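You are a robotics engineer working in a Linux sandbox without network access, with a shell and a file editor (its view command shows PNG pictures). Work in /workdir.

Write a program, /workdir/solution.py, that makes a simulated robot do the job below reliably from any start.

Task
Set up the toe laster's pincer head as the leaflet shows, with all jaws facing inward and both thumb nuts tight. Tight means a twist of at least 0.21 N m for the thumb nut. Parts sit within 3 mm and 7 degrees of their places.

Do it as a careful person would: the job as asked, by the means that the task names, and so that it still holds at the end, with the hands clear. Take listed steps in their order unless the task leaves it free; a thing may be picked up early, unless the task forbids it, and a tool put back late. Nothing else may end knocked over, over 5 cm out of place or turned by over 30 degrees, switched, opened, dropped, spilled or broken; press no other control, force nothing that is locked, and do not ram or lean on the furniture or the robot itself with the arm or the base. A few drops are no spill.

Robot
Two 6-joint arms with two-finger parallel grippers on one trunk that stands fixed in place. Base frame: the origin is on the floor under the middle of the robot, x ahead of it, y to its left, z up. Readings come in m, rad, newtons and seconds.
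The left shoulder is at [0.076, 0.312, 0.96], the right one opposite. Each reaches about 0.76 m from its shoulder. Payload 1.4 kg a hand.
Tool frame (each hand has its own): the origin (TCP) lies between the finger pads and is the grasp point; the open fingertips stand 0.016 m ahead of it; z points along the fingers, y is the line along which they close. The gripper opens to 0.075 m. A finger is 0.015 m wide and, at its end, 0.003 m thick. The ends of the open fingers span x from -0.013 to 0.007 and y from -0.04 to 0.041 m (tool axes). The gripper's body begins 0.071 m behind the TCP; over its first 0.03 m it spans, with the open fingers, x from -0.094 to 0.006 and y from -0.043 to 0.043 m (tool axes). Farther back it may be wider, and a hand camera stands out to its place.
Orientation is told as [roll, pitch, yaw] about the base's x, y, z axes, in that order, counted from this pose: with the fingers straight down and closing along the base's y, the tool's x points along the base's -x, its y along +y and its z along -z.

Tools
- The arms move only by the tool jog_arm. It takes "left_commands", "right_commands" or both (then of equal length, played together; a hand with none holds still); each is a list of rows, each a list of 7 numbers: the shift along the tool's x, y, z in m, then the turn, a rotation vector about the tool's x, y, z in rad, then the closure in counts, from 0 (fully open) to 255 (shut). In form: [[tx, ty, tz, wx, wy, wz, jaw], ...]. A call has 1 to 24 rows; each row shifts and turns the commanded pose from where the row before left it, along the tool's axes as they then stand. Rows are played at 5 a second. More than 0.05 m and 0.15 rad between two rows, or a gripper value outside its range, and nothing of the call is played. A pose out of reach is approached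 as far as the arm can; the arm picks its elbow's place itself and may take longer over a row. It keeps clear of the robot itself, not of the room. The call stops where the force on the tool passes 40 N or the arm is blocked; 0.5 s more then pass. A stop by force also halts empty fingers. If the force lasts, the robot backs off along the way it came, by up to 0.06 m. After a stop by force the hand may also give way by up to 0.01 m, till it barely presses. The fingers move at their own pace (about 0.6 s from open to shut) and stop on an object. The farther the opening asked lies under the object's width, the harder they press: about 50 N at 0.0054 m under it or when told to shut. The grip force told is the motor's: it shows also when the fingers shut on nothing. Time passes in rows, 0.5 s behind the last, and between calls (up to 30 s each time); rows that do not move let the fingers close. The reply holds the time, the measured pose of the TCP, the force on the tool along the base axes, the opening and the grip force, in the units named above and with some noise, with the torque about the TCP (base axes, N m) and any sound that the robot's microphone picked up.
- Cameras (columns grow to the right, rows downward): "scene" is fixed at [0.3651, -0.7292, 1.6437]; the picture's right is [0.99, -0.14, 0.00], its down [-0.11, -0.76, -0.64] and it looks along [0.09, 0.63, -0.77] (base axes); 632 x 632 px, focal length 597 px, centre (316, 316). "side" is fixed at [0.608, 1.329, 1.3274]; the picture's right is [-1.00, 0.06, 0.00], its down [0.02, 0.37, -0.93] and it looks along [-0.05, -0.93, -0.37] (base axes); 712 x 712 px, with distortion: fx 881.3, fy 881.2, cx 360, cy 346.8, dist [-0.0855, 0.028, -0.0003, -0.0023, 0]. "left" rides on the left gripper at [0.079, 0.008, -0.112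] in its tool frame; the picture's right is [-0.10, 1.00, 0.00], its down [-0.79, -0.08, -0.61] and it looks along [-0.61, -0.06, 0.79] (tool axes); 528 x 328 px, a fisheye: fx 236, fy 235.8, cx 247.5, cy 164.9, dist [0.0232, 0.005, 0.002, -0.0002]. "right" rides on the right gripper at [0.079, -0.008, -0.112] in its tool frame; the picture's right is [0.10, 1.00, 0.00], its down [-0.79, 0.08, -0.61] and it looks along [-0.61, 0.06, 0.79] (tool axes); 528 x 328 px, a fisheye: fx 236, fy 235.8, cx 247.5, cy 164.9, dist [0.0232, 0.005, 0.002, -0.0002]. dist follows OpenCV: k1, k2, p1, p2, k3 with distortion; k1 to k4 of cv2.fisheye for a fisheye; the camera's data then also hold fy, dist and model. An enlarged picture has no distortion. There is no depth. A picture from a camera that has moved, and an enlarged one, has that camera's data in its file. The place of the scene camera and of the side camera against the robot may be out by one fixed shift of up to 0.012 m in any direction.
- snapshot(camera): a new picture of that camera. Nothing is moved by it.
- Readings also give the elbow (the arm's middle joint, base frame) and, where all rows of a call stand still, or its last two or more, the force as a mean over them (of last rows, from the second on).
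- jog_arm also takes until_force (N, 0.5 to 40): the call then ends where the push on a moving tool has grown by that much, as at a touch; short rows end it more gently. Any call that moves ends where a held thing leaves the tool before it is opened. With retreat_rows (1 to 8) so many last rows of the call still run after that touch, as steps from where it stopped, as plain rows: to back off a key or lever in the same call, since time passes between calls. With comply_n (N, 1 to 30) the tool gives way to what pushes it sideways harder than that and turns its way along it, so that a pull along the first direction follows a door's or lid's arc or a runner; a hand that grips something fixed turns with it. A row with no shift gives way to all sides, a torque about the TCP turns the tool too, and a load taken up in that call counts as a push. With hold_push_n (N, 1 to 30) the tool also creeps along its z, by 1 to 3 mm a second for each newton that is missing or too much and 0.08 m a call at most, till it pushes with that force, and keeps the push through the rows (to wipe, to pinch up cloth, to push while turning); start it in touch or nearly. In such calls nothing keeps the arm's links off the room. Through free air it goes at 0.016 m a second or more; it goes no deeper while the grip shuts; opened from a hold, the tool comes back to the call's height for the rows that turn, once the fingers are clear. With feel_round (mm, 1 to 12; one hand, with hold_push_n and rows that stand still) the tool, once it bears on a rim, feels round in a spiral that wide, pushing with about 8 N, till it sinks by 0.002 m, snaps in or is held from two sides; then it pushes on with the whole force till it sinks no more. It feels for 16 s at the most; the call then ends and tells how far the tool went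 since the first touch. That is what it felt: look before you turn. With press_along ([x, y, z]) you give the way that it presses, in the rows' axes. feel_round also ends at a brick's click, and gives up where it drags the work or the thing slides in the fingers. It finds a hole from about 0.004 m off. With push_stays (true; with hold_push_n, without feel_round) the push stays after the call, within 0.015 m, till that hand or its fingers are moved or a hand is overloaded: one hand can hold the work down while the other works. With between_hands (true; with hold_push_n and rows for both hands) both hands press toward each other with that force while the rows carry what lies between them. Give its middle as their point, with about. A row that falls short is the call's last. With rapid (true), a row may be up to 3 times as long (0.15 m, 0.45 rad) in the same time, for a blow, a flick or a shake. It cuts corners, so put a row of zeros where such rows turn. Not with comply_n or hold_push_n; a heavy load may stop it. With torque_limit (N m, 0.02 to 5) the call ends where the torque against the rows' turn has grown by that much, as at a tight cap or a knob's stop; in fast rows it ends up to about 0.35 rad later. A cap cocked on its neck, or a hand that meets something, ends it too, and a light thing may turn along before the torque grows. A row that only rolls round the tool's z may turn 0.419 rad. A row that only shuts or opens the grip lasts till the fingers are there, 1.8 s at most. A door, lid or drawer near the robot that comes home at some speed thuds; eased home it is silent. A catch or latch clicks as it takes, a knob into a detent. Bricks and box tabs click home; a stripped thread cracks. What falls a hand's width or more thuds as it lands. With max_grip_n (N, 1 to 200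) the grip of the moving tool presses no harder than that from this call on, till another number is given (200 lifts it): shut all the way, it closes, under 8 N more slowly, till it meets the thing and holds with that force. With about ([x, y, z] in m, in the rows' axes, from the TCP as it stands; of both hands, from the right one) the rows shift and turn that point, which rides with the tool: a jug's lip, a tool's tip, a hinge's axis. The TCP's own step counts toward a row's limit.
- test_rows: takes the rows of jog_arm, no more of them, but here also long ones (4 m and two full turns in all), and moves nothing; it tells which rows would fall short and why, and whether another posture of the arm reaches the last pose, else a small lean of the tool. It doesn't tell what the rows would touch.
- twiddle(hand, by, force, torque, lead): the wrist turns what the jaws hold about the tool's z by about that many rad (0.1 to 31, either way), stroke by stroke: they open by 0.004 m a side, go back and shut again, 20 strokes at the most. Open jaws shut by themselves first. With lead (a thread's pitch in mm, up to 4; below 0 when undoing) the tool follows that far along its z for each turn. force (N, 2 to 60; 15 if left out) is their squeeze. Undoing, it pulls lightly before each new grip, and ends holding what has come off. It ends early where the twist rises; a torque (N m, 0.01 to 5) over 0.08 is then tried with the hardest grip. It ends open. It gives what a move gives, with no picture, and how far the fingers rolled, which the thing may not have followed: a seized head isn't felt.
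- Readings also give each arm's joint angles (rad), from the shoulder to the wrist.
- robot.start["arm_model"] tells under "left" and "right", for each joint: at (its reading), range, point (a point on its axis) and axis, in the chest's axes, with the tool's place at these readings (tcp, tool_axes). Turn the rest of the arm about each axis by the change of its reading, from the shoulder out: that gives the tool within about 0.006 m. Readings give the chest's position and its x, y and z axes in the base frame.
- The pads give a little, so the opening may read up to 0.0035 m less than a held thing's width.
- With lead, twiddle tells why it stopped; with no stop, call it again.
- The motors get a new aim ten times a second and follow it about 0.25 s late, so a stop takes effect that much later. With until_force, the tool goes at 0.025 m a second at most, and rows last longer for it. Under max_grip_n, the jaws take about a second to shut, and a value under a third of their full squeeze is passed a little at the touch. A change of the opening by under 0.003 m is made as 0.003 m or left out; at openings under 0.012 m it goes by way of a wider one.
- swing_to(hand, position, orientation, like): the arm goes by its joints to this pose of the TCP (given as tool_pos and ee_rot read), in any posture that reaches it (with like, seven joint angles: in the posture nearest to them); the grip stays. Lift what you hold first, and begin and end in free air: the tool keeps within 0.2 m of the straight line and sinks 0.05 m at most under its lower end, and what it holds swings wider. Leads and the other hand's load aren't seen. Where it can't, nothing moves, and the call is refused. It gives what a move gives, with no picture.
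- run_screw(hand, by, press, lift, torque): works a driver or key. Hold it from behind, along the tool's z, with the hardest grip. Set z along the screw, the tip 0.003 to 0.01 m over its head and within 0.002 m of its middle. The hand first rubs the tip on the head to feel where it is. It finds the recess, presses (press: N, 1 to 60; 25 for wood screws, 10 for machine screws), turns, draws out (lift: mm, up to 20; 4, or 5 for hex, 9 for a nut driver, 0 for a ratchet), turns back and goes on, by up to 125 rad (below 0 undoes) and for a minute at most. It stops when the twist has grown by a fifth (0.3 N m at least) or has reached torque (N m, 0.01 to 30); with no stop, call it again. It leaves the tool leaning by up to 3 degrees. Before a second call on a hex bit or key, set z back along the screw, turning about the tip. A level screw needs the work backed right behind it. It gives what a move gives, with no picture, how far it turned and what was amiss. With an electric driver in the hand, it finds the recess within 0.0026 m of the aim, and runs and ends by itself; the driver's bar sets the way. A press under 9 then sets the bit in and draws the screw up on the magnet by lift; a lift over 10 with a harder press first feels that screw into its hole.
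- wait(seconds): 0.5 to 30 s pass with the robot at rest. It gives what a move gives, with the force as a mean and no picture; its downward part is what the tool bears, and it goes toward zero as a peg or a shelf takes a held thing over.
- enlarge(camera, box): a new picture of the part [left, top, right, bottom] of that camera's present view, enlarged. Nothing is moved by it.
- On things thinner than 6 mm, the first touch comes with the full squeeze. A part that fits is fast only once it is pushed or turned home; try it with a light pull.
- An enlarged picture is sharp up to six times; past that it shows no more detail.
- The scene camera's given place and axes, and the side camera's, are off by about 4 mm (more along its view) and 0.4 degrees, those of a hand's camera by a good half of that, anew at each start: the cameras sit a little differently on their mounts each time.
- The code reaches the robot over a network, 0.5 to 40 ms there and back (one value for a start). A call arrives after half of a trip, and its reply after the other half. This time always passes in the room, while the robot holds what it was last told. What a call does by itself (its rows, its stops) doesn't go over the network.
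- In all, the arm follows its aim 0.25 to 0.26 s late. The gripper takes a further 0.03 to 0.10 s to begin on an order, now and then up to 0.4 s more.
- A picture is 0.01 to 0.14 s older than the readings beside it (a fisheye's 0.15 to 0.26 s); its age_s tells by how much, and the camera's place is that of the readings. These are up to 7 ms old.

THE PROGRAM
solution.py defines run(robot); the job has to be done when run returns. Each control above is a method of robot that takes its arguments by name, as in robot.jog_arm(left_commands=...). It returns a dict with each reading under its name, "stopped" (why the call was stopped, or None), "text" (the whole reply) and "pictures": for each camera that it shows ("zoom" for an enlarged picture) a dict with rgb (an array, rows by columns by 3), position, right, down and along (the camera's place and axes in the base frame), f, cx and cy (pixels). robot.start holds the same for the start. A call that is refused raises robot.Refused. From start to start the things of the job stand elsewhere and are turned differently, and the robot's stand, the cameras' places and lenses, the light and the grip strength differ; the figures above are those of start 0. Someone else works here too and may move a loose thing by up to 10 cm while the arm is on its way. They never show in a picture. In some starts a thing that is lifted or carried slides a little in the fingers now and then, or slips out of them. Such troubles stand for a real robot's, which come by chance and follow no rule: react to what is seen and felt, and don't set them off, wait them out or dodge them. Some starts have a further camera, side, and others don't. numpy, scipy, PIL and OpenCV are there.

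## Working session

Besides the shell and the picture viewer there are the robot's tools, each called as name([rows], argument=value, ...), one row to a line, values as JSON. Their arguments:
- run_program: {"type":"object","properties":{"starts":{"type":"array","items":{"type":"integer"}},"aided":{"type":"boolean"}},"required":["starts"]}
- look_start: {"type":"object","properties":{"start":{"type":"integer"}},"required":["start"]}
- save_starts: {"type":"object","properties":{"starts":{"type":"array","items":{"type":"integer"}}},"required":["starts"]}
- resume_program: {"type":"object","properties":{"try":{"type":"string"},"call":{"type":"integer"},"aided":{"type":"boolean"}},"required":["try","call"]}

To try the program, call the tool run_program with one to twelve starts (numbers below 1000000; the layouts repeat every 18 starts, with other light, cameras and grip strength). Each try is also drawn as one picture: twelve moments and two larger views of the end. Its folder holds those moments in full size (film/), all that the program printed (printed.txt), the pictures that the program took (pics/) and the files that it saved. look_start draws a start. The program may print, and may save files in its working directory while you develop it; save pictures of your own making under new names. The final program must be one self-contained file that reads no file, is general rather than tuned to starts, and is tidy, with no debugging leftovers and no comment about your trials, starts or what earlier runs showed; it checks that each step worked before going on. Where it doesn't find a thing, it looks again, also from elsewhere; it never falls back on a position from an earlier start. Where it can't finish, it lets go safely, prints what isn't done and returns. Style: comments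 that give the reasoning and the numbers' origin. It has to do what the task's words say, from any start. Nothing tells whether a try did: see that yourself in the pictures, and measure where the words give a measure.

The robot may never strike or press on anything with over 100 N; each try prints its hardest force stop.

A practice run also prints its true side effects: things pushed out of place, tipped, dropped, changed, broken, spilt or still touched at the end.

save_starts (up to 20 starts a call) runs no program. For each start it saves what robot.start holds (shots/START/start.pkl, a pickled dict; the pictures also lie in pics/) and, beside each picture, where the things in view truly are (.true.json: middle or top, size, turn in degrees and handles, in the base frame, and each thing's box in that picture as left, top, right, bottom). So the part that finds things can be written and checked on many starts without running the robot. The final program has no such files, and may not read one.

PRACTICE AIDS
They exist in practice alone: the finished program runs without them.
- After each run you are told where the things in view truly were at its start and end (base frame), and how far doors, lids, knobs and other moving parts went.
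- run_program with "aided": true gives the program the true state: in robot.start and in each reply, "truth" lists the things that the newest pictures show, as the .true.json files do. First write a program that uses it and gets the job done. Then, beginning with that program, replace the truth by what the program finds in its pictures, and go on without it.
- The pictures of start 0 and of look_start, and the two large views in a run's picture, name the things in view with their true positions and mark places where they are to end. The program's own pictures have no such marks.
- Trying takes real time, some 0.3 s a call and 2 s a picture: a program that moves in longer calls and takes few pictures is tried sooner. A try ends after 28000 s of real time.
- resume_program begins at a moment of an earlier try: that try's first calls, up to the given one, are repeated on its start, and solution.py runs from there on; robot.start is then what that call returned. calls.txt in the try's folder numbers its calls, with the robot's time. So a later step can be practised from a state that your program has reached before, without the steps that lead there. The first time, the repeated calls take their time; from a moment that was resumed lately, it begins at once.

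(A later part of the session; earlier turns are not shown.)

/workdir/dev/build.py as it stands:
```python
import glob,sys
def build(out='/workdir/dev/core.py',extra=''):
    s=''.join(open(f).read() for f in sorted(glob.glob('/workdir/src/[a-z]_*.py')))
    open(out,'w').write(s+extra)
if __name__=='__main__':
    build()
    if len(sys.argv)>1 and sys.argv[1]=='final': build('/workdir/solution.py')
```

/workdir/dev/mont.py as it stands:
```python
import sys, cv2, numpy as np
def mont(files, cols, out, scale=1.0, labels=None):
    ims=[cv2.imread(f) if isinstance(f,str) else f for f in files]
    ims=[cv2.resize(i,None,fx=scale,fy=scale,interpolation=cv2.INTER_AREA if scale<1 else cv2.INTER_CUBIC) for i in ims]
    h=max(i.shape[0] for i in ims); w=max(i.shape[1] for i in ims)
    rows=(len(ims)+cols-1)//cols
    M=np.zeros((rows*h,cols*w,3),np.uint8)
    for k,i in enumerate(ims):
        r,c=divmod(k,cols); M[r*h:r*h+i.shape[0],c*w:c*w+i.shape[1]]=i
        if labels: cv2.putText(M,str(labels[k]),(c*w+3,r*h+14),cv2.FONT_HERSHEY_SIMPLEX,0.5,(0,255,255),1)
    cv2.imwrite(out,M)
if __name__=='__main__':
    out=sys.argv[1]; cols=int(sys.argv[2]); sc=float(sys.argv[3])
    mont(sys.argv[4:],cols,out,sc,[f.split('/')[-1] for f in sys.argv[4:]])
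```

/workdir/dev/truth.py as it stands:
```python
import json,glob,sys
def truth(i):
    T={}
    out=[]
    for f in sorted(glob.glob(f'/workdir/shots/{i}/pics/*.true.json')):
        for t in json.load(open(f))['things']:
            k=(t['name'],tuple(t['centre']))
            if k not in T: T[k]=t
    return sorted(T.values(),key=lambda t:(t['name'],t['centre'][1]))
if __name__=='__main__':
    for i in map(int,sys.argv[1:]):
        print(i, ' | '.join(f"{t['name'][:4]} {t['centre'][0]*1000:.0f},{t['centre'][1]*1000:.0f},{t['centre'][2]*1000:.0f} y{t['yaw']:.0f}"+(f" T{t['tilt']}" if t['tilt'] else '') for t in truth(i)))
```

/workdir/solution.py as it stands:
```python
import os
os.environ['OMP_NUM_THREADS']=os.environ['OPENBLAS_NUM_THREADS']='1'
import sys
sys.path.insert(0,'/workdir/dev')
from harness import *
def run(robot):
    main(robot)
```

```bash
cd /workdir; cat src/f_plan.py
```

```text
# ================================================================ planning

class Relief:
    """The heights of all that stands on the bench, on a 2 mm grid. What is clear of it is also free
    to rise straight up."""

    CELL, ORIGIN, SHAPE = 2 * MM, np.array([-0.2, -1.0]), (700, 1000)
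    # Margins beside and above things, in mm: four for work among the parts, and one for travel.
    BARE, TIGHT, FAIR, AMPLE, TRAVEL = (0, 1.4), (2, 1.4), (4, 1.4), (8, 1.4), (16, 14)

    def __init__(self, solids, floor=BENCH):
        self.heights = np.full(self.SHAPE, floor, np.float32)
        for solid, T in [(TRUNK, np.eye(4))] + solids:
            P = apply(T, solid.skin(1.5 if solid.radius < 0.22 else 2.5))
            np.maximum.at(self.heights.ravel(), self.cells(P), P[:, 2].astype(np.float32))
        self.swollen = {}

    def cells(self, P):
        i = ((P[..., 0] - self.ORIGIN[0]) / self.CELL).astype(np.int32).clip(0, self.SHAPE[0] - 1)
        j = ((P[..., 1] - self.ORIGIN[1]) / self.CELL).astype(np.int32).clip(0, self.SHAPE[1] - 1)
        return i * self.SHAPE[1] + j

    def over(self, P):
        """How high the points are over what lies below them."""
        return P[..., 2] - self.heights.ravel()[self.cells(P)]

    def clear(self, P, margin):
        """Are all the points (along the last axis but one) that far from everything?"""
        if margin not in self.swollen:
            disc = cv2.getStructuringElement(cv2.MORPH_ELLIPSE, (margin[0] + 1,) * 2)
            self.swollen[margin] = cv2.dilate(self.heights, disc).ravel() + margin[1] * MM
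        return (P[..., 2] > self.swollen[margin][self.cells(P)]).all(-1)

    def hides(self, point, eyes):
        """For a stack of eyes: is the line of sight to the point cut off?"""
        line = np.linspace(0.08, 0.7, 20)[:, None] * (eyes - point)[:, None] + point
        return (self.over(line) < 0).any(-1)


def swollen_skin(solid, step, by):
    return np.vstack([P + by * MM * np.sign(P - P.mean(0)) for P in (p.skin(step * MM) for p in solid.prisms)])


# The arm as points: dense at the fingertips, sparse and with some mm to spare farther up.
FINGER_POINTS = np.vstack([p.skin(step * MM) for p, step in zip(FINGERS[1].prisms, (4, 5, 8, 11, 14, 20))])
HAND_POINTS = np.vstack([swollen_skin(PALM, 16, 3), swollen_skin(HAND_CAMERA, 10, 3)])
WRIST_POINTS, FOREARM_POINTS = swollen_skin(WRIST, 25, 6), swollen_skin(FOREARM, 45, 6)


def arm_points(arm, joints, opening, load=None):
    """For a stack of postures: points all over the arm and on its load (points in the tool frame)."""
    frames = arm.links(joints)
    T = frames[5] @ FLANGE
    aside = np.reshape(opening, (-1, 1, 1)) / 2 * T[:, None, :3, 1]
    parts = [apply(T, FINGER_POINTS) + aside, apply(T, FINGER_POINTS * [1, -1, 1]) - aside, apply(T, HAND_POINTS),
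             apply(frames[4], WRIST_POINTS), apply(frames[2], FOREARM_POINTS)]
    return np.concatenate(parts + ([] if load is None else [apply(T, load)]), 1)


def backed(T, by):
    """The tool pose drawn back along its fingers."""
    return shifted(T, -by * T[..., :3, 2])


APPROACH = 0.045        # the fingers come in along their length from this far off
LIFT = 0.03             # a part rises by this much before it goes sideways: sockets are 18 mm deep
TO_PICK, TO_LET_GO = 0.011, 0.006    # how much wider than the part the fingers stand
STOP_COST = 3.0         # a stop on the bench is worth as much as a grip that is poor in every way
AWKWARD = 3.8           # a pick that costs more than this has the fingers brush something


def grip_costs(arm, kind, grips, pose, relief, spare, among=None):
    """What each grip (columns) costs on a thing at that pose or at those alike (rows), with the fingers
    `spare` wider than it; inf where it can't be done."""
    tools = (pose @ kind.alike)[:, None] @ grips.poses
    costs = np.full(tools.shape[:2], np.inf)
    possible = tools[..., 2, 2] < -0.25
    k = np.nonzero(possible if among is None else possible & among)
    ways = [tools[k], backed(tools[k], APPROACH / 3), backed(tools[k], APPROACH), shifted(tools[k], LIFT * EZ)]
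    joints = arm.joints_for(np.array(ways))
    slack = arm.slack(joints).min(0, initial=9)
    tilt = np.arccos(-ways[0][:, 2, 2].clip(-1, 1))
    cost = grips.dislikes[k[1]] + 0.6 * (tilt / (45 * DEG)) ** 2
    # Near its stops the arm has no room for corrections, and with a straight elbow it is least exact.
    cost += 1.2 * np.maximum(ramp(slack, 0.35, 0.05), ramp(joints[0, :, 2], 1.1, 0.47)) ** 2
    cost += 1.5 * relief.hides(apply(pose, kind.solid.middle), apply(ways[2], arm.mount[None, :3, 3])[:, 0])
    for failed in arm.failures:
        cost += 1.5 * (norm(ways[0][:, :3, 3] - failed[:3, 3]) < 0.04) * ramp((ways[0] * failed)[:, :3, :3].sum((1, 2)), 2.6, 3)
    opening = np.minimum(grips.widths[k[1]] + spare, OPEN)
    for some in np.array_split(np.flatnonzero(slack > 0.06), len(slack) // 300 + 1):
        P = np.concatenate([arm_points(arm, q[some], opening[some]) for q in joints[:3]], 1)
        # A grip that the hand has already is not given up for a graze.
        kept = some[grips.in_hand[k[1][some]] & relief.clear(P, (0, -1.5))]
        costs[k[0][kept], k[1][kept]] = cost[kept] + 4
        for margin, extra in ((Relief.BARE, 3), (Relief.TIGHT, 1.2), (Relief.FAIR, 0.4), (Relief.AMPLE, 0)):
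            ok = relief.clear(P, margin)
            some, P = some[ok], P[ok]
            costs[k[0][some], k[1][some]] = cost[some] + extra
    return costs


def pick_cost(arms, kind, pose, relief):
    return min(grip_costs(arm, kind, kind.grips, pose, relief, TO_PICK).min() for arm in arms)


class Move:
    """One pick and place: the thing, taken as lying at `start`, goes to `end` in that grip."""

    def __init__(self, cost, arm, thing, grip, width, start, end, last):
        self.cost, self.arm, self.thing, self.grip, self.width = cost, arm, thing, grip, width
        self.start, self.end, self.last = start, end, last


def plan(arms, thing, goal, relief, stops=(), later=None):
    """The first move of the cheapest way to the goal, by up to three of the stops; None if there is none.
    A thing that is in a hand starts out in the grip that it has. later: if the thing's turn has not yet
    come, the relief as it will then be; it has to wait at a stop."""
    kind, grips = thing.kind, thing.kind.grips
    holding = [arm for arm in arms if arm.load is thing]
    if holding:
        grips = grips.and_also(inv(holding[0].grip), holding[0].held_width)
    count = len(grips.poses)

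    def both_arms(pose, spare, among=None):
        among = [None] * len(arms) if among is None else among.reshape(len(arms), count)
        costs = np.hstack([grip_costs(arm, kind, grips, pose, relief, spare, some) for arm, some in zip(arms, among)])
        return costs.min(0), (pose @ kind.alike)[costs.argmin(0)]

    if holding:
        first, starts = np.full(len(arms) * count, np.inf), [thing.pose] * len(arms) * count
        first[(arms.index(holding[0]) + 1) * count - 1] = 0
    else:
        first, starts = both_arms(thing.pose, TO_PICK)
    relief = later or relief
    last, ends = both_arms(goal, TO_LET_GO)
    last = 1.5 * last       # the seat is where precision counts
    options = [(first + last + (np.inf if later else 0), ends, True)]
    if len(stops) and np.isfinite(first).any() and np.isfinite(last).any():
        for among in (np.isfinite(first) | np.isfinite(last), None):
            at, poses = map(np.array, zip(*[both_arms(stop, TO_PICK, among) for stop in stops]))
            onward = (at + last).min(1)
            for _ in range(2):
                onward = np.minimum(onward, STOP_COST + (at + (at + onward[:, None]).min(0)).min(1))
            options += [(first + at[n] + STOP_COST + onward[n], poses[n], False) for n in range(len(stops))]
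            if min(option[0].min() for option in options) < np.inf:
                break
    costs, poses, is_last = min(options, key=lambda option: option[0].min())
    g = costs.argmin()
    if costs[g] < np.inf:
        return Move(costs[g], arms[g // count], thing, grips.poses[g % count], grips.widths[g % count], starts[g], poses[g], is_last)
    return None


def plan_stroke(arms, nut, relief):
    """The arm, and the tool's poses in the nut's frame, for the longest easy clockwise stroke."""
    best = (-np.inf, None, None)
    steps = len(NUT.alike)
    for arm in arms:
        costs = grip_costs(arm, NUT, NUT.grips, nut, relief, TO_PICK)
        for length in range(steps // 8, steps * 165 // 360 + 2):     # up to 165 degrees fit in one call
            runs = (np.arange(steps)[:, None] - np.arange(length)) % steps
            worth = 1.5 * np.log(length - 1) - costs[runs].max(1)
            k, g = np.unravel_index(worth.argmax(), worth.shape)
            if worth[k, g] > best[0]:
                best = (worth[k, g], arm, NUT.alike[runs[k]] @ NUT.grips.poses[g])
    return best[1:]


def free_spots(relief, ground, need, goal):
    """A few places within the outline `ground` with `need` of free bench all round."""
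    grid = np.mgrid[0.2:0.7:0.02, -0.45:0.45:0.02].reshape(2, -1).T
    grid = grid[inside(grid, ground, np.roll(ground, -1, 0))]
    taken = relief.heights > BENCH + 2 * MM
    room = cv2.distanceTransform((~taken).astype(np.uint8), cv2.DIST_L2, 3).ravel()[relief.cells(grid)] * relief.CELL
    # Best are spots that both arms reach with ease, and then those on the way to the goal.
    reach = np.array([norm(grid - shoulder(side)[:2]) for side in MIRROR])
    cramped = 0.15 * ramp(room, need + 0.06, need + 0.015) + 9 * (room < need + 0.015) + 0.1 * ramp(grid[:, 0], 0.29, 0.2)
    spots = []
    for far in [reach.max(0)] * 3 + [abs(r - 0.36) + 0.3 * norm(grid - goal[:2, 3]) for r in reach]:
        cost = far + cramped + sum(9 * (norm(grid - spot) < 0.06) for spot in spots)
        if cost.min() < 9:
            spots.append(grid[cost.argmin()])
    return spots


def stops_for(thing, relief, ground, goal):
    """Poses on free bench in which the thing could be put down for a new grip."""
    solid, lying = thing.kind.solid, thing.pose[2, 2] * goal[2, 2] < 0.9
    rests = thing.kind.rests if lying else [max(thing.kind.rests, key=lambda T: T[2, :3] @ goal[2, :3])]
    spots = free_spots(relief, ground, solid.radius if lying else norm((solid.corners - solid.middle)[:, :2]).max(), goal)
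    return [shifted(T, np.r_[spot - apply(T, solid.middle)[:2], BENCH])
            for spot in spots for T in thing.kind.turned(rests, 45 if lying else 20)]


# The tool's attitudes, up to 55 degrees from straight down and some 20 degrees apart.
ATTITUDES = np.array([frame(rot(tilt * DEG * rot_z(2 * np.pi * k / n) @ EX) @ rot_z(roll * DEG) @ DOWN)
                      for tilt, n in ((0, 1), (20, 8), (35, 12), (45, 16), (55, 16)) for k in range(n) for roll in range(0, 360, 30)])
PUSH_STEP, PUSH_GAP = 0.025, 0.012      # pushes are planned in such steps, and begin this far from the thing


def slides(thing, relief):
    """For all ways to push the thing at its side: the point touched, the direction, and the poses that it
    passes, step by step. Sliding on the bench, it turns as a free body of its shape would."""
    skin = apply(thing.pose, thing.kind.solid.skin(3))
    centre, floor = skin.mean(0), skin[:, 2].min()
    low, spread = skin[skin[:, 2] < floor + 0.02] - centre, np.mean(norm((skin - centre)[:, :2]) ** 2)
    touching = (relief.over(skin) < -2 * MM).sum()
    for way in [rot_z(a * DEG) @ EX for a in range(0, 360, 15)]:
        side = np.cross(EZ, way)
        for offset in np.arange(-3, 4) * 0.024:
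            first = [(low @ way)[abs(low @ side - offset - d) < 3 * MM].min(initial=9) for d in (-5 * MM, 0, 5 * MM)]
            if max(first) > 1 or abs(first[2] - first[0]) > 6 * MM:     # the fingertip would slip off past 30 degrees
                continue
            lever, T, poses = first[1] * way + offset * side, np.eye(4), []
            for k in range(40):
                r, v = T[:3, :3] @ lever, way * PUSH_STEP / 5
                v = (spread * v + r * (r @ v)) / (spread + r @ r)
                T = nudged(T, np.r_[v, np.cross(r, v) / spread], apply(T, centre))
                if abs(heading(T)) > 50 * DEG or (relief.over(apply(T, skin)) < -2 * MM).sum() > touching + 2:
                    break
                poses += [T @ thing.pose] * (k % 5 == 4)
            if poses:
                yield np.r_[(centre + lever)[:2], floor], way, poses


class Push:
    """The shut fingers go from the tool pose `start` along `stroke`, which should take the thing to `end`."""

    def __init__(self, cost, arm, thing, start, stroke, end):
        self.cost, self.arm, self.thing, self.start, self.stroke, self.end = cost, arm, thing, start, stroke, end


def plan_push(arms, thing, relief, with_it, limit):
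    """The first stretch of the push that makes the thing easiest to pick, if that costs under the limit."""
    tips = apply(ATTITUDES, np.vstack([FINGER_POINTS, FINGER_POINTS * [1, -1, 1]]))
    lowest = tips[..., 2].min(1, keepdims=True)
    up, tilts = tips[..., 2] - lowest, np.arccos(-ATTITUDES[:, 2, 2])
    middles = apply(ATTITUDES, [0.016 * EZ])[:, 0] * [1, 1, 0]
    tall = np.ptp(apply(thing.pose, thing.kind.solid.corners)[:, 2])
    best = None
    for contact, way, poses in slides(thing, relief):
        stroke = (PUSH_GAP + min(len(poses), 2) * PUSH_STEP) * way
        # Fingers that lean over the thing meet its upper edge; past 45 degrees they would only press it down.
        ahead = [np.where(up < height, tips @ way, -9).max(1) for height in (4 * MM, min(tall - 3 * MM, 0.02))]
        lean = (ahead[1] - ahead[0]) / min(tall, 0.023)
        square = lean < 0.8
        starts = shifted(ATTITUDES, contact - middles - np.outer(ahead[1] - middles @ way + PUSH_GAP, way) - lowest * EZ)[square]
        options = []
        # Just over the bench or, where the thing is tall enough, just over the head's base plate.
        for arm, height in [(arm, height * MM) for arm in arms for height in (3, 15) if height * MM < tall - 4 * MM]:
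            T = shifted(starts, height * EZ)
            joints = arm.joints_for(np.array([backed(T, APPROACH), T, shifted(T, stroke / 2), shifted(T, stroke)]))
            slack = arm.slack(joints).min(0)
            costs = 1 + 40 * height + (0.3 * (tilts / (45 * DEG)) ** 2 + 2 * ramp(lean, 0.2, 0.8))[square] + ramp(slack, 0.35, 0.05) ** 2
            for failed in arm.failures:
                costs += 1.5 * (norm(T[:, :3, 3] - failed[:3, 3]) < 0.03) * ramp((T * failed)[:, :3, :3].sum((1, 2)), 2.4, 3)
            for margin, extra in ((Relief.FAIR, 0), (Relief.TIGHT, 0.8)):
                k = np.flatnonzero(slack > 0.06)
                for q, among in zip(joints[[1, 3, 0, 2]], (with_it, relief) * 2):
                    k = k[among.clear(arm_points(arm, q[k], 0), margin)]
                options += [(costs[n] + extra, arm, T[n]) for n in k]
        if options:
            cost, arm, start = min(options, key=lambda option: option[0])
            before = np.inf
            for n, pose in enumerate(poses):
                if cost + 0.15 * n > (best.cost if best else limit):
                    break
                # It may not go quite as far as reckoned.
                after = pick_cost(arms, thing.kind, pose, relief)
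                total, before = cost + 0.15 * n + min(max(before, after), after + 1), after
                if total < (best.cost if best else limit):
                    best = Push(total, arm, thing, start, (PUSH_GAP + min(n + 1, 2) * PUSH_STEP) * way, poses[min(n, 1)])
    return best


def plan_shed(arm, relief, ground):
    """The tool pose that has the load lowest over a free spot of the bench, however it is held; or None."""
    load = apply(arm.grip, arm.load.kind.solid.skin(7))
    fingers = (FINGER_POINTS + arm.width / 2 * EY) * [[[1, 1, 1]], [[1, -1, 1]]]
    lowest = apply(ATTITUDES, np.vstack([load, *fingers]))[..., 2].min(1)
    middles = apply(ATTITUDES, [load.mean(0)])[:, 0]
    for spot in free_spots(relief, ground, arm.load.kind.solid.radius, arm.tool):
        T = shifted(ATTITUDES, np.c_[spot - middles[:, :2], BENCH + 2 * MM - lowest])
        joints = arm.joints_for(np.array([T, backed(T, APPROACH), shifted(T, LIFT * EZ)]))
        k = np.flatnonzero(arm.slack(joints).min(0) > 0.1)
        k = k[relief.clear(arm_points(arm, joints[0, k], arm.width + TO_PICK), Relief.FAIR)]
        if len(k):
            return T[k[(middles[:, 2] - lowest)[k].argmin()]]
    return None


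def free(arm, joints, relief, margin, opening=None):
    """For a stack of postures: are the arm and its load that far from everything?"""
    load = None if arm.load is None else apply(arm.grip, arm.load.kind.solid.skin(7))
    return relief.clear(arm_points(arm, joints, arm.width if opening is None else opening, load), margin)


def ways_out(arm, joints, relief, opening=None, must=False):
    """(cost, postures) of the ways from that posture up out of the clutter. must: the arm is there already,
    so that even a way that grazes something is better than none."""
    T, ways = arm.tool_at(joints), []
    inward = unit((shoulder(arm.side) - T[:3, 3]) * [1, 1, 0])
    steps = np.arange(0, 0.24, 0.012)
    # Straight up is safe by the relief's nature. At full stretch the arm has to draw in or tip up instead.
    paths = [arm.joints_for(np.array([shifted(T, h * d) for h in steps]))
             for d in (EZ, unit(EZ + 0.5 * inward), unit(EZ + 1.5 * inward), -T[:3, 2])]
    paths.append(joints - np.outer(steps / 0.5, np.eye(6)[1]))
    for n, path in enumerate(paths):
        path[0] = joints
        path = path[:np.argmin(np.r_[True, arm.slack(path[1:]) > min(0.02, arm.slack(joints) - 0.01), False])]
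        near, grazes = ((n > 0) * np.r_[0, np.cumsum(~free(arm, path, relief, margin)[1:])] for margin in (Relief.FAIR, Relief.BARE))
        clear = np.flatnonzero(free(arm, path, relief, Relief.TRAVEL, opening) & (must | (grazes == 0)))
        ways += [(steps[k] + 0.03 * (n > 0) + 0.1 * near[k] + grazes[k], path[:k + 1]) for k in clear[::2]]
    return sorted(ways, key=lambda way: way[0])


# The posture the arms start in, but for the swing about the shoulder: high and drawn in.
TUCKED = np.array([0, 0.09, 1.645, 1.4, np.pi / 2, 0])


def tucked(swing):
    return np.r_[swing, TUCKED[1:]]


def route(arm, goal, relief):
    """Postures that lead to the goal: up out of the clutter, across with room to spare, and down."""
    ups, downs = ways_out(arm, arm.joints, relief, must=True), ways_out(arm, goal, relief)
    pairs = sorted(((a[0] + b[0], a[1], b[1]) for a in ups for b in downs), key=lambda pair: pair[0])
    for drawn_in in (False, True):
        for _, up, down in pairs[:30] + pairs[30::len(pairs) // 60 + 1]:
            corners = [up[-1], down[-1]]
            if drawn_in:
                corners[1:1] = [np.r_[q[0], TUCKED[1:4], q[4:]] for q in corners]
            across = np.vstack([np.linspace(a, b, int(abs(b - a).max() / 0.03) + 2) for a, b in zip(corners, corners[1:])])
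            if all(free(arm, some, relief, Relief.TRAVEL).all() for some in (across[::8], across)):
                return np.vstack([up, across, down[::-1]])
    return None
```

```bash
cd /workdir; cat dev/plan_test.py; cat dev/harness.py; ls runs | tail -8
```

```text
from util import *
heads=pickle.load(open('/workdir/dev/heads.pkl','rb'));leaflets=pickle.load(open('/workdir/dev/leaflets.pkl','rb'))
def fake_job(L):
    job=Job(FakeRobot(L));w=job.world
    w.head=Thing(HEAD,frame(None,(*heads[L][:2,3],BENCH)));w.leaflet=Thing(LEAFLET,leaflets[L])
    w.things=[w.head,w.leaflet]+[t for t in things_from(layout_truth(L)) if t.kind is not LEAFLET]
    return job
def play(job,seat):
    s='';w=job.world
    for it in range(16):
        before=list(w.things)
        try: m=job.choose(seat)
        except Setback as e:
            w.things=before
            t=[t for t in w.things if t.kind is seat.kind and not t.seat and (t.kind is not PLATE or t.pose[2,2]*seat.pose[2,2]>0)]
            if not t: return s+'none'
            t=t[0];rel=job.relief(t)
            s+='FAIL'+str([[int(np.isfinite(grip_costs(a,t.kind,t.kind.grips,p,rel,sp)).sum()) for a in job.arms] for p,sp in ((t.pose,TO_PICK),(seat.goal(w.head.pose),TO_LET_GO))]).replace(' ','')
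            t.pose=w.head.pose@seat.pose;t.seat=seat;seat.thing=t;return s
        tl=lambda T:np.degrees(np.arccos(-(T@m.grip)[2,2]))
        if m.thing.kind is not seat.kind: s+='('+m.thing.kind.name[:2]+')'
        s+=f"{m.arm.side[0].upper()}{m.cost:.1f}"+('p%.0f@%.0f/%.0f'%(norm(m.stroke)/MM,np.degrees(np.arctan2(*m.stroke[1::-1])),np.degrees(np.arccos(-m.start[2,2]))) if type(m).__name__=='Push' else f'/{tl(m.end):.0f}')
        m.thing.pose=m.end
        if getattr(m,'last',0):
            m.thing.seat=seat;seat.thing=m.thing
            if seat.kind is NUT:
                a,st=plan_stroke(job.arms,w.head.pose@seat.pose,job.relief(m.thing));s+='~%s%d'%(a.side[0],len(st)) if a else '~NONE'
            return s
        s+='>'
    return s
if __name__=='__main__':
  for L in map(int,sys.argv[1:]):
    t0=time.time();job=fake_job(L)
    print(f'{L}: '+' '.join(seat.kind.name.split()[0][:2]+':'+play(job,seat) for seat in job.world.seats),f'{time.time()-t0:.0f}s',flush=True)
from util import *
import traceback,builtins
LOG=None
def P(*a,**k): builtins.print(*a,file=LOG,flush=True)
def f(v,n=1): return '['+' '.join(('%.'+str(n)+'f')%x for x in v)+']'
def g6(x): return f(np.r_[x[:3]/MM,x[3:]/DEG])
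def pos(T): return f(T[:3,3]/MM,0)+'y%.0f'%(heading(T)/DEG)+('' if T[2,2]>.998 else 'T%.0f'%np.degrees(np.arccos(T[2,2].clip(-1,1))))
class Counting:
    def __init__(s,r): s.r=r;s.n=0;s.start=r.start;s.Refused=r.Refused;s.t=0
    def __getattr__(s,name):
        fn=getattr(s.r,name)
        def call(**k):
            s.n+=1;x=fn(**k);s.t=x.get('time',s.t)
            if x.get('stopped'): P('      STOP#%d'%s.n,name,x['stopped'][:150])
            for key in x:
                if 'out of reach' in key: P('      SHORT#%d'%s.n,key[:5],str(x[key])[:150])
            if 'sound' in x.get('text','').lower() or 'hear' in x.get('text','').lower(): P('      SOUND#%d'%s.n,[l for l in x['text'].split('\n') if 'sound' in l.lower() or 'hear' in l.lower()])
            return x
        return call
class Tracer:
    """dev-only wrappers: log and draw what the job does"""
    def __init__(s,job):
        s.job=job;s.n=0;s.t0=time.time();w=job.world;r=job.robot;s.last=None
        def wrap(obj,name,after=None,before=None):
            o=getattr(obj,name)
            def fn(*a,**k):
                c=before(*a,**k) if before else None
                x=o(*a,**k)
                if after: after(x,c,*a,**k)
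                return x
            setattr(obj,name,fn)
        s.wrap=wrap
        def judged(fit,c,view,kind,_,screens): fit.view,fit.screens=view,screens;s.fits.append(fit)
        s.fits=[];wrap(w,'judge',judged)
        def stamp(): return '#%d t%.0f r%.0f'%(r.n,r.t,time.time()-s.t0)
        def head(fit,c,view,shift,turn):
            if shift<5: s.last=(view,fit);P('    head m%.2f'%fit.match,fit.points,g6(gap(fit.pose,w.head.pose,HEAD.solid.middle)))
        wrap(w,'sight_head',head)
        def nearby(x,c,a):
            view,fit=s.last;img=draw(view,HEAD.solid,x,screens=w.screens(view,w.head))
            if a.load: draw(view,a.load.kind.solid,a.tool@a.grip,img,(0,0,255),screens=w.screens(view,a.load))
            P('     ',s.save(img))
        wrap(job,'head_nearby',nearby)
        def sight(fit,c,cam,thing,*a,**k):
            if cam in job.arms or fit.score<.4: P('    sight',thing.kind.name,s.show(fit),g6(gap(fit.pose,thing.pose,thing.kind.solid.middle)))
        wrap(w,'sight',sight)
        def load(x,g,arm):
            fits=[q for q in s.fits if np.allclose(q.pose,arm.tool@arm.grip,atol=1e-6)] or s.fits[:1]
            P('    load',s.show(fits[0]) if fits else '',g6(gap(arm.grip,g)),'w%.1f'%(arm.width/MM))
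        wrap(job,'sight_load',load,lambda arm:(s.fits.clear(),arm.grip)[1])
        def scanned(x,before,view):
            new=[t for t in w.things if t not in before];img=draw(view,HEAD.solid,w.head.pose)
            for t in w.things[1:]: draw(view,t.kind.solid,t.pose,img,(0,255,0) if t in new else (255,0,0),screens=w.screens(view,t))
            P('  scan',getattr(view.camera,'name',None) or view.camera.side,s.save(img),stamp(),'missing',[k.name for k in w.missing()])
            for t in new:
                fits=[q for q in s.fits if q.pose is t.pose];P('    +',t.kind.name,pos(t.pose),s.show(fits[0]) if fits and (view.camera in job.arms or fits[0].score<.5) else '')
        wrap(w,'scan',scanned,lambda view:(s.fits.clear(),list(w.things))[1])
        def ways(m,c,things,seat,*a,**k):
            if m is None: return P('  NO WAY',seat.kind.name,stamp())
            tl=lambda T:np.degrees(np.arccos(-(T@m.grip)[2,2]))
            P('  way',m.thing.kind.name,m.arm.side,'held' if m.arm.load else pos(m.start),'cost %.1f tilt %.0f>%.0f'%(m.cost,tl(m.start),tl(m.end)),'w%.0f'%(m.width/MM),'seat' if m.last else 'stop '+pos(m.end),stamp())
        wrap(job,'ways',ways)
        wrap(job,'push',None,lambda m:P('  PUSH',m.thing.kind.name,m.arm.side,pos(m.thing.pose),'->',pos(m.end),'cost %.1f'%m.cost,'tool',pos(m.start),stamp()))
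        wrap(job,'shed',None,lambda arm:P('  SHED',stamp()))
        o_ins=job.inspect
        def inspect(thing,seat,*a,**k):
            s.fits.clear()
            try: o_ins(thing,seat,*a,**k)
            finally:
                b=max(s.fits,key=lambda q:q.score,default=None)
                if b: P('   inspect',thing.kind.name,s.show(b),g6(gap(b.pose,w.head.pose@seat.pose,thing.kind.solid.middle)),stamp())
        job.inspect=inspect
        wrap(job,'gauge_arm',lambda x,c,arm:P('gauged',arm.side,x,pos(w.head.pose),stamp()))
        wrap(job,'find_fixtures',lambda x,c:P('fixtures',pos(w.head.pose),pos(w.leaflet.pose),[h[0] for h in job.homes.values()],stamp()))
        wrap(job,'fill',None,lambda seat:P('FILL',seat.kind.name,stamp()))
        wrap(job,'prove_tight',lambda x,c,arm,*a:P('   prove',x,stamp()))
        for arm in job.arms: s.trace_arm(arm)
    def trace_arm(s,arm):
        for name in ('line','settle','sink'):
            def after(r,c,goal,*a,name=name,**k):
                pt=arm.grip[:3,3] if arm.load else (0,0,0)
                P('     ',name,'%.1f'%(r*1000) if name=='sink' else int(bool(r)),g6(gap(goal,arm.tool,pt)),'F',f(arm.reply[arm.side+'_force'],0))
            s.wrap(arm,name,after)
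        def played(r,c,aims,rest=1,**k):
            if sys._getframe(2).f_code.co_name=='twist' or 'torque_limit' in k: P('       tz %.2f'%arm.reply[arm.side+'_torque'][2],len(aims),'w%.1f'%(arm.width/MM))
        s.wrap(arm,'play',played)
    def save(s,img):
        s.n+=1;cv2.imwrite('v%03d.jpg'%s.n,img);return 'v%03d'%s.n
    def show(s,fit):
        if not hasattr(fit,'view'): return 'nofit'
        return s.save(draw(fit.view,fit.kind.solid,fit.pose,screens=fit.screens))+' s%.2f m%.2f f%.2f n%d'%(fit.score,fit.match,fit.fill,fit.points)
def traced(robot):
    global LOG
    LOG=open('o.txt','w');core.print=P
    job=Job(Counting(robot));Tracer(job);return job
def main(robot,prepare=None):
    job=traced(robot)
    try:
        if prepare: prepare(job)
        job.run()
    except Exception: P(traceback.format_exc())
    P('END #%d t%.0f'%(job.robot.n,job.robot.t))
039_start13
039_start7
040_start108
040_start112
040_start118
040_start119
040_start123
040_start125
```

```bash
cd /workdir; cat dev/util.py; cat dev/topview.py; cat dev/vm.py
```

```text
import sys,pickle,json,glob,time,os
sys.path.insert(0,'/workdir/dev')
import core
from core import *
from mont import mont
np.set_printoptions(precision=3,suppress=True,linewidth=170)
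def draw(v,S,T,img=None,col=(0,255,0),z=1,screens=(),gamma=0.75):
    if img is None: img=cv2.resize((255*(v.rgb[...,::-1]/255.)**gamma).astype(np.uint8),None,fx=z,fy=z,interpolation=cv2.INTER_CUBIC)
    P,uv,n,_=v.edge_points(S,T,screens)
    for p in (uv+0.5)*z-0.5: cv2.circle(img,tuple(int(round(x*16)) for x in p),12,col,-1,cv2.LINE_AA,4)
    return img
def loadcam(f):
    c=json.load(open(f+'.json'));c['rgb']=cv2.imread(f+'.png')[...,::-1].copy();return c
def start(i): return pickle.load(open(f'/workdir/shots/{i}/start.pkl','rb'))
from truth import truth
def truth_pose(t):
    c=np.array(t['centre']);c[2]=t['foot_top_z'][0];T=frame(rot_z(t['yaw']*DEG),c);name=t['name']
    if name=='pincer holder': return T@level(0,0,0,-90)
    if 'pincer' in name: return T@level(0,0,0,-90)@level(-4.8,0,0)
    if name=='leaflet': return T@level(0,0,0,90)@level(-96.5,0,0)
    if name=='insole pad': return T@level(0,0,0,90)@level(-4,0,0)
    if name=='wiper plate':
        if t['tilt']: return T@level(0,0,0,-90)@level(-68,-42,0)@frame(np.diag([1.,-1,-1]),(0,0,0.01))
        return T@level(0,0,0,90)@level(-68,42,0)
    return T@level(0,0,0,90)
KINDS={k.name:k for k in (TOE,CORNER,SIDE,PAD,GUIDE,PLATE,NUT,LEAFLET,HOLDER,HEAD)}
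def things_from(tr):
    out=[]
    for t in tr:
        T=truth_pose(t);name=t['name']
        k=KINDS[name]
        if 'pincer' in name and name!='pincer holder' and t['tilt']>20:
            T=level(0,0,0,t['yaw'])@k.rests[3];T=shifted(T,np.r_[t['centre'][:2],BENCH])
        out.append(Thing(k,T))
    return out
def layout_truth(i):
    T={}
    for s in (i%18,i%18+18,i%18+36):
        for t in truth(s): T[(t['name'],round(t['centre'][0],2),round(t['centre'][1],2))]=t
    out=[]
    for t in T.values():
        if not any(o['name']==t['name'] and norm(np.subtract(o['centre'],t['centre']))<0.02 for o in out): out.append(t)
    return out
class FakeRobot:
    def __init__(s,i): s.start=start(i)
from util import *
def topview(things,title='',extra=()):
    img=np.full((420,600,3),235,np.uint8);S=450
    f=lambda P:np.c_[300-P[:,1]*S,400-P[:,0]*S]
    cols={'red':(0,0,255),'yellow':(0,170,220),'green':(0,130,0),'cream':(170,170,170),'wood':(90,140,190),'black':(0,0,0),'white':(200,150,200),'blue':(220,120,0)}
    for solid,T,c in [(TRUNK,np.eye(4),(90,90,90))]+[(t.kind.solid,t.pose,cols[t.kind.colour]) for t in things if t.pose is not None]:
        for p in solid.prisms:
            uv=f(apply(T,p.corners));uv=cv2.convexHull((uv*16).astype(np.int32)) if p.convex or solid is LEAFLET.solid else (uv[:len(uv)//2]*16).astype(np.int32)
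            cv2.polylines(img,[uv],True,c,1,cv2.LINE_AA,4)
    for y in (.3,-.3): cv2.circle(img,tuple(f(np.array([[.06,y]]))[0].astype(int).tolist()),int(.53*S),(180,180,180),1)
    cv2.putText(img,str(title),(5,20),0,.7,(0,0,0),2);return img
if __name__=='__main__':
    heads=pickle.load(open('heads.pkl','rb'))
    mont([topview(things_from(layout_truth(L))+[Thing(HEAD,heads[L])],L) for L in map(int,sys.argv[1:])],3,'/workdir/view/a.png')
import sys,cv2,numpy as np
# vm.py run n1 n2 ... : montage of traced views
run=sys.argv[1];ims=[]
for n in sys.argv[2:]:
    im=cv2.imread('/workdir/runs/%s/v%03d.jpg'%(run,int(n)));s=min(520/im.shape[1],400/im.shape[0]);im=cv2.resize(im,None,fx=s,fy=s,interpolation=cv2.INTER_AREA)
    c=np.zeros((400,520,3),np.uint8);c[:im.shape[0],:im.shape[1]]=im;cv2.putText(c,n,(5,20),0,.7,(0,255,255),2);ims.append(c)
while len(ims)%3: ims.append(np.zeros((400,520,3),np.uint8))
cv2.imwrite('/workdir/view/m.jpg',np.vstack([np.hstack(ims[k:k+3]) for k in range(0,len(ims),3)]))
```

```bash
cd /workdir; head -40 runs/040_start119/o.txt | cut -c1-150; grep -n -E 'NO WAY|Setback' runs/040_start119/o.txt | head -8; echo; grep -n -E 'FILL thumb' runs/040_start118/o.txt; grep -n -E '^    \+' runs/040_start118/o.txt | head -20 | cut -c1-100
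```

```text
fixtures [390 -55 740]y0 [637 -71 745]y5 [np.float64(-1.15), np.float64(-1.15)] #2 t0 r2
gauged left 9 [385 -54 740]y0 #26 t48 r43
gauged right 9 [385 -53 740]y0 #48 t95 r88
  scan scene v001 #68 t99 r114 missing []
    + pincer holder [256 -322 740]y8 
    + pincer holder [225 190 740]y7 
    + wiper plate [462 140 740]y-163 
    + wiper plate [353 -421 750]y150T180 
    + insole pad [400 388 740]y-114 
    + toe pincer [242 -152 740]y126 
    + corner pincer [322 -495 740]y-52 
    + thumb nut [568 -203 740]y2 
    + last guide [450 -219 740]y-28 
    + thumb nut [569 -95 740]y4 
    + corner pincer [181 35 740]y-47 
    + side pincer [248 -268 746]y-173 
    + side pincer [216 258 746]y-172 
    + side pincer [233 122 745]y-173 
    + side pincer [227 167 746]y-172 
FILL toe pincer #68 t99 r114
  way toe pincer right [242 -152 740]y126 cost 0.1 tilt 10>10 w26 seat #68 t99 r118
    sight toe pincer v002 s0.79 m0.83 f0.81 n354 [-0.4 0.3 0.6 0.2 -0.1 0.6]
      line 1 [0.9 0.0 -0.4 0.4 -0.3 -0.0] F [0 0 1]
      settle 1 [-0.7 -0.4 -0.1 -0.0 0.2 -0.0] F [0 0 -1]
      line 1 [3.9 3.6 3.4 0.5 -0.7 0.1] F [0 -1 -2]
    load v003 s0.76 m0.79 f0.71 n420 [-0.3 0.1 0.3 -0.2 0.3 -0.3] w25.8
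  way toe pincer right held cost 0.0 tilt 10>10 w26 seat #79 t124 r133
    load v004 s0.77 m0.79 f0.72 n422 [0.1 -0.2 -0.6 0.1 -0.2 0.4] w25.8
    head m0.93 1038 [0.4 0.1 -1.1 0.1 -0.2 0.0]
      v005
      line 1 [2.1 2.1 3.3 0.4 -0.2 -0.0] F [0 1 -1]
      settle 0 [1.2 0.4 2.3 0.0 -0.0 -0.1] F [0 -0 -2]
    load v006 s0.73 m0.76 f0.73 n422 [0.1 -0.0 -0.1 0.1 -0.0 0.0] w25.8
    head m0.93 1022 [0.2 -0.1 -0.2 0.0 -0.2 -0.0]
      v007
      settle 0 [1.8 0.9 2.4 0.2 -0.1 -0.1] F [-1 -0 -2]
      sink 0.4 [0.9 0.5 -0.4 0.1 0.1 -0.1] F [0 1 -0]
    load v008 s0.75 m0.78 f0.73 n361 [-0.3 0.2 0.3 -0.2 -0.1 0.0] w25.8
    head m0.93 1009 [0.1 -0.6 -0.4 -0.0 -0.2 0.0]
      v009
71:  NO WAY corner pincer #145 t192 r225
72:Setback: no grip takes the corner pincer to its place.
76:  NO WAY corner pincer #166 t223 r270
77:Setback: no grip takes the corner pincer to its place.
81:  NO WAY corner pincer #184 t245 r312
82:Setback: no grip takes the corner pincer to its place.
86:  NO WAY corner pincer #202 t266 r349
87:Setback: no grip takes the corner pincer to its place.

533:FILL thumb nut #945 t1286 r1491
687:FILL thumb nut #1238 t1743 r2010
5:    + pincer holder [394 -411 740]y24 
6:    + pincer holder [382 207 740]y171 
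7:    + wiper plate [500 -474 750]y45T180 
8:    + wiper plate [775 255 740]y-170 
9:    + insole pad [671 66 740]y-81 
10:    + toe pincer [465 -258 740]y-26 
11:    + corner pincer [550 185 740]y89 
12:    + thumb nut [613 -286 740]y-2 
13:    + thumb nut [697 -164 740]y-0 
14:    + last guide [383 -116 740]y-126 
15:    + corner pincer [497 -323 740]y-145 
16:    + side pincer [372 -361 746]y-156 
17:    + side pincer [392 276 745]y172 
18:    + side pincer [371 138 747]y172 
19:    + side pincer [377 182 747]y172 
29:    + insole pad [691 73 739]y-67 v004 s0.83 m0.89 f0.90 n222
38:    + insole pad [713 45 740]y-37 v007 s0.80 m0.85 f0.86 n256
86:    + corner pincer [482 -326 749]y-144T90 v022 s0.79 m0.82 f0.76 n385
111:    + corner pincer [367 24 745]y166T77 v029 s0.73 m0.75 f0.87 n451
285:    + side pincer [370 43 749]y-122T90 v084 s0.63 m0.72 f0.52 n392
```

```bash
cd /workdir/dev; export OMP_NUM_THREADS=1 OPENBLAS_NUM_THREADS=1; python3 build.py; python3 topview.py 10 11 17 0 6 7; (python3 plan_test.py 10 & python3 plan_test.py 11; wait)
```

```text
11: to:R0.1/10 co:R3.7/24 co:FAIL[[0,0],[21,37]] si:R0.2/0 si:R0.1/0 si:R2.3/10 si:L3.9/10>L0.9/10 in:L5.3/0>L1.8/10 la:R0.6/0 wi:L6.2/0>L1.8/0 wi:R1.8/0 th:R0.8/10~l34 th:R1.2/10~r34 43s
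10: to:(in)L4.2p37@-90/35>(th)R11.7/40>R4.1/0>R0.7/30 co:R3.8/29 co:L6.9/0>R3.8/29 si:R1.3/30 si:R3.2/29 si:L3.1/0>R0.1/10 si:L4.2/36 in:L5.6/50 la:R1.2/10 wi:L11.3/30>L5.0/40 wi:R2.3/10 th:L1.5/10~l26 th:R1.1/10~r34 64s
```

View /workdir/view/a.png

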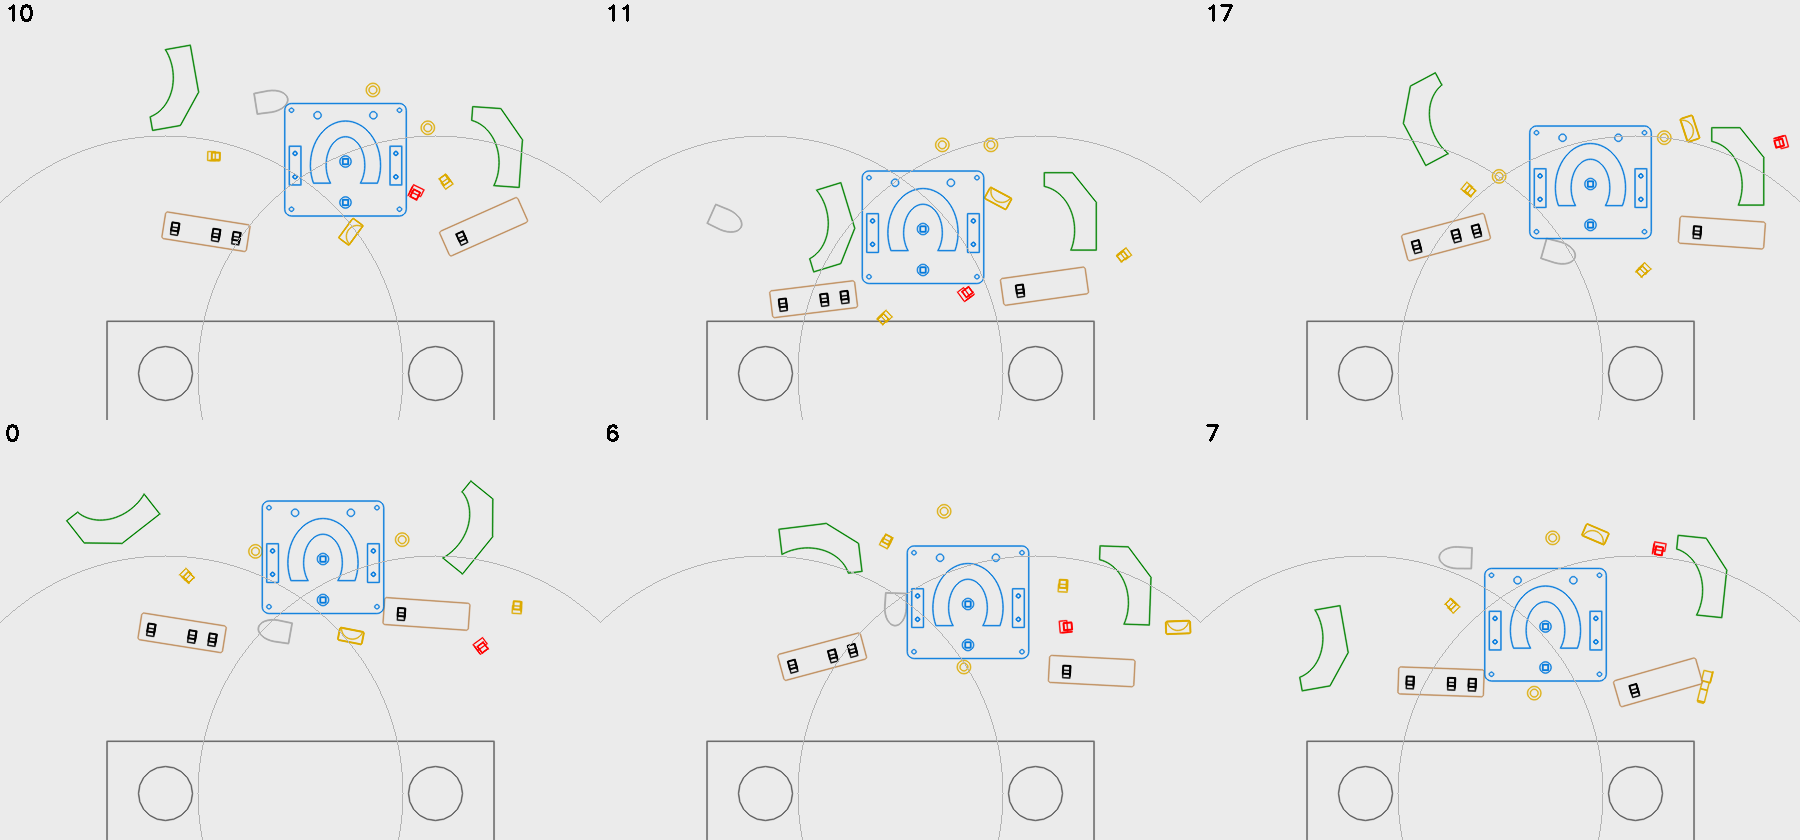

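```bash
cd /workdir; grep -H SHORT runs/03*/o.txt runs/040*/o.txt | cut -c1-220 | head -12; grep -l SHORT runs/*/o.txt; grep -rn "test_rows" dev/*.py | head -5
```

```text
runs/040_start108/o.txt:      SHORT#1713 right row 1 (row 1: the arm can't take that pose from this posture; short by 0.0 m and 0.07 rad)
runs/040_start108/o.txt
```

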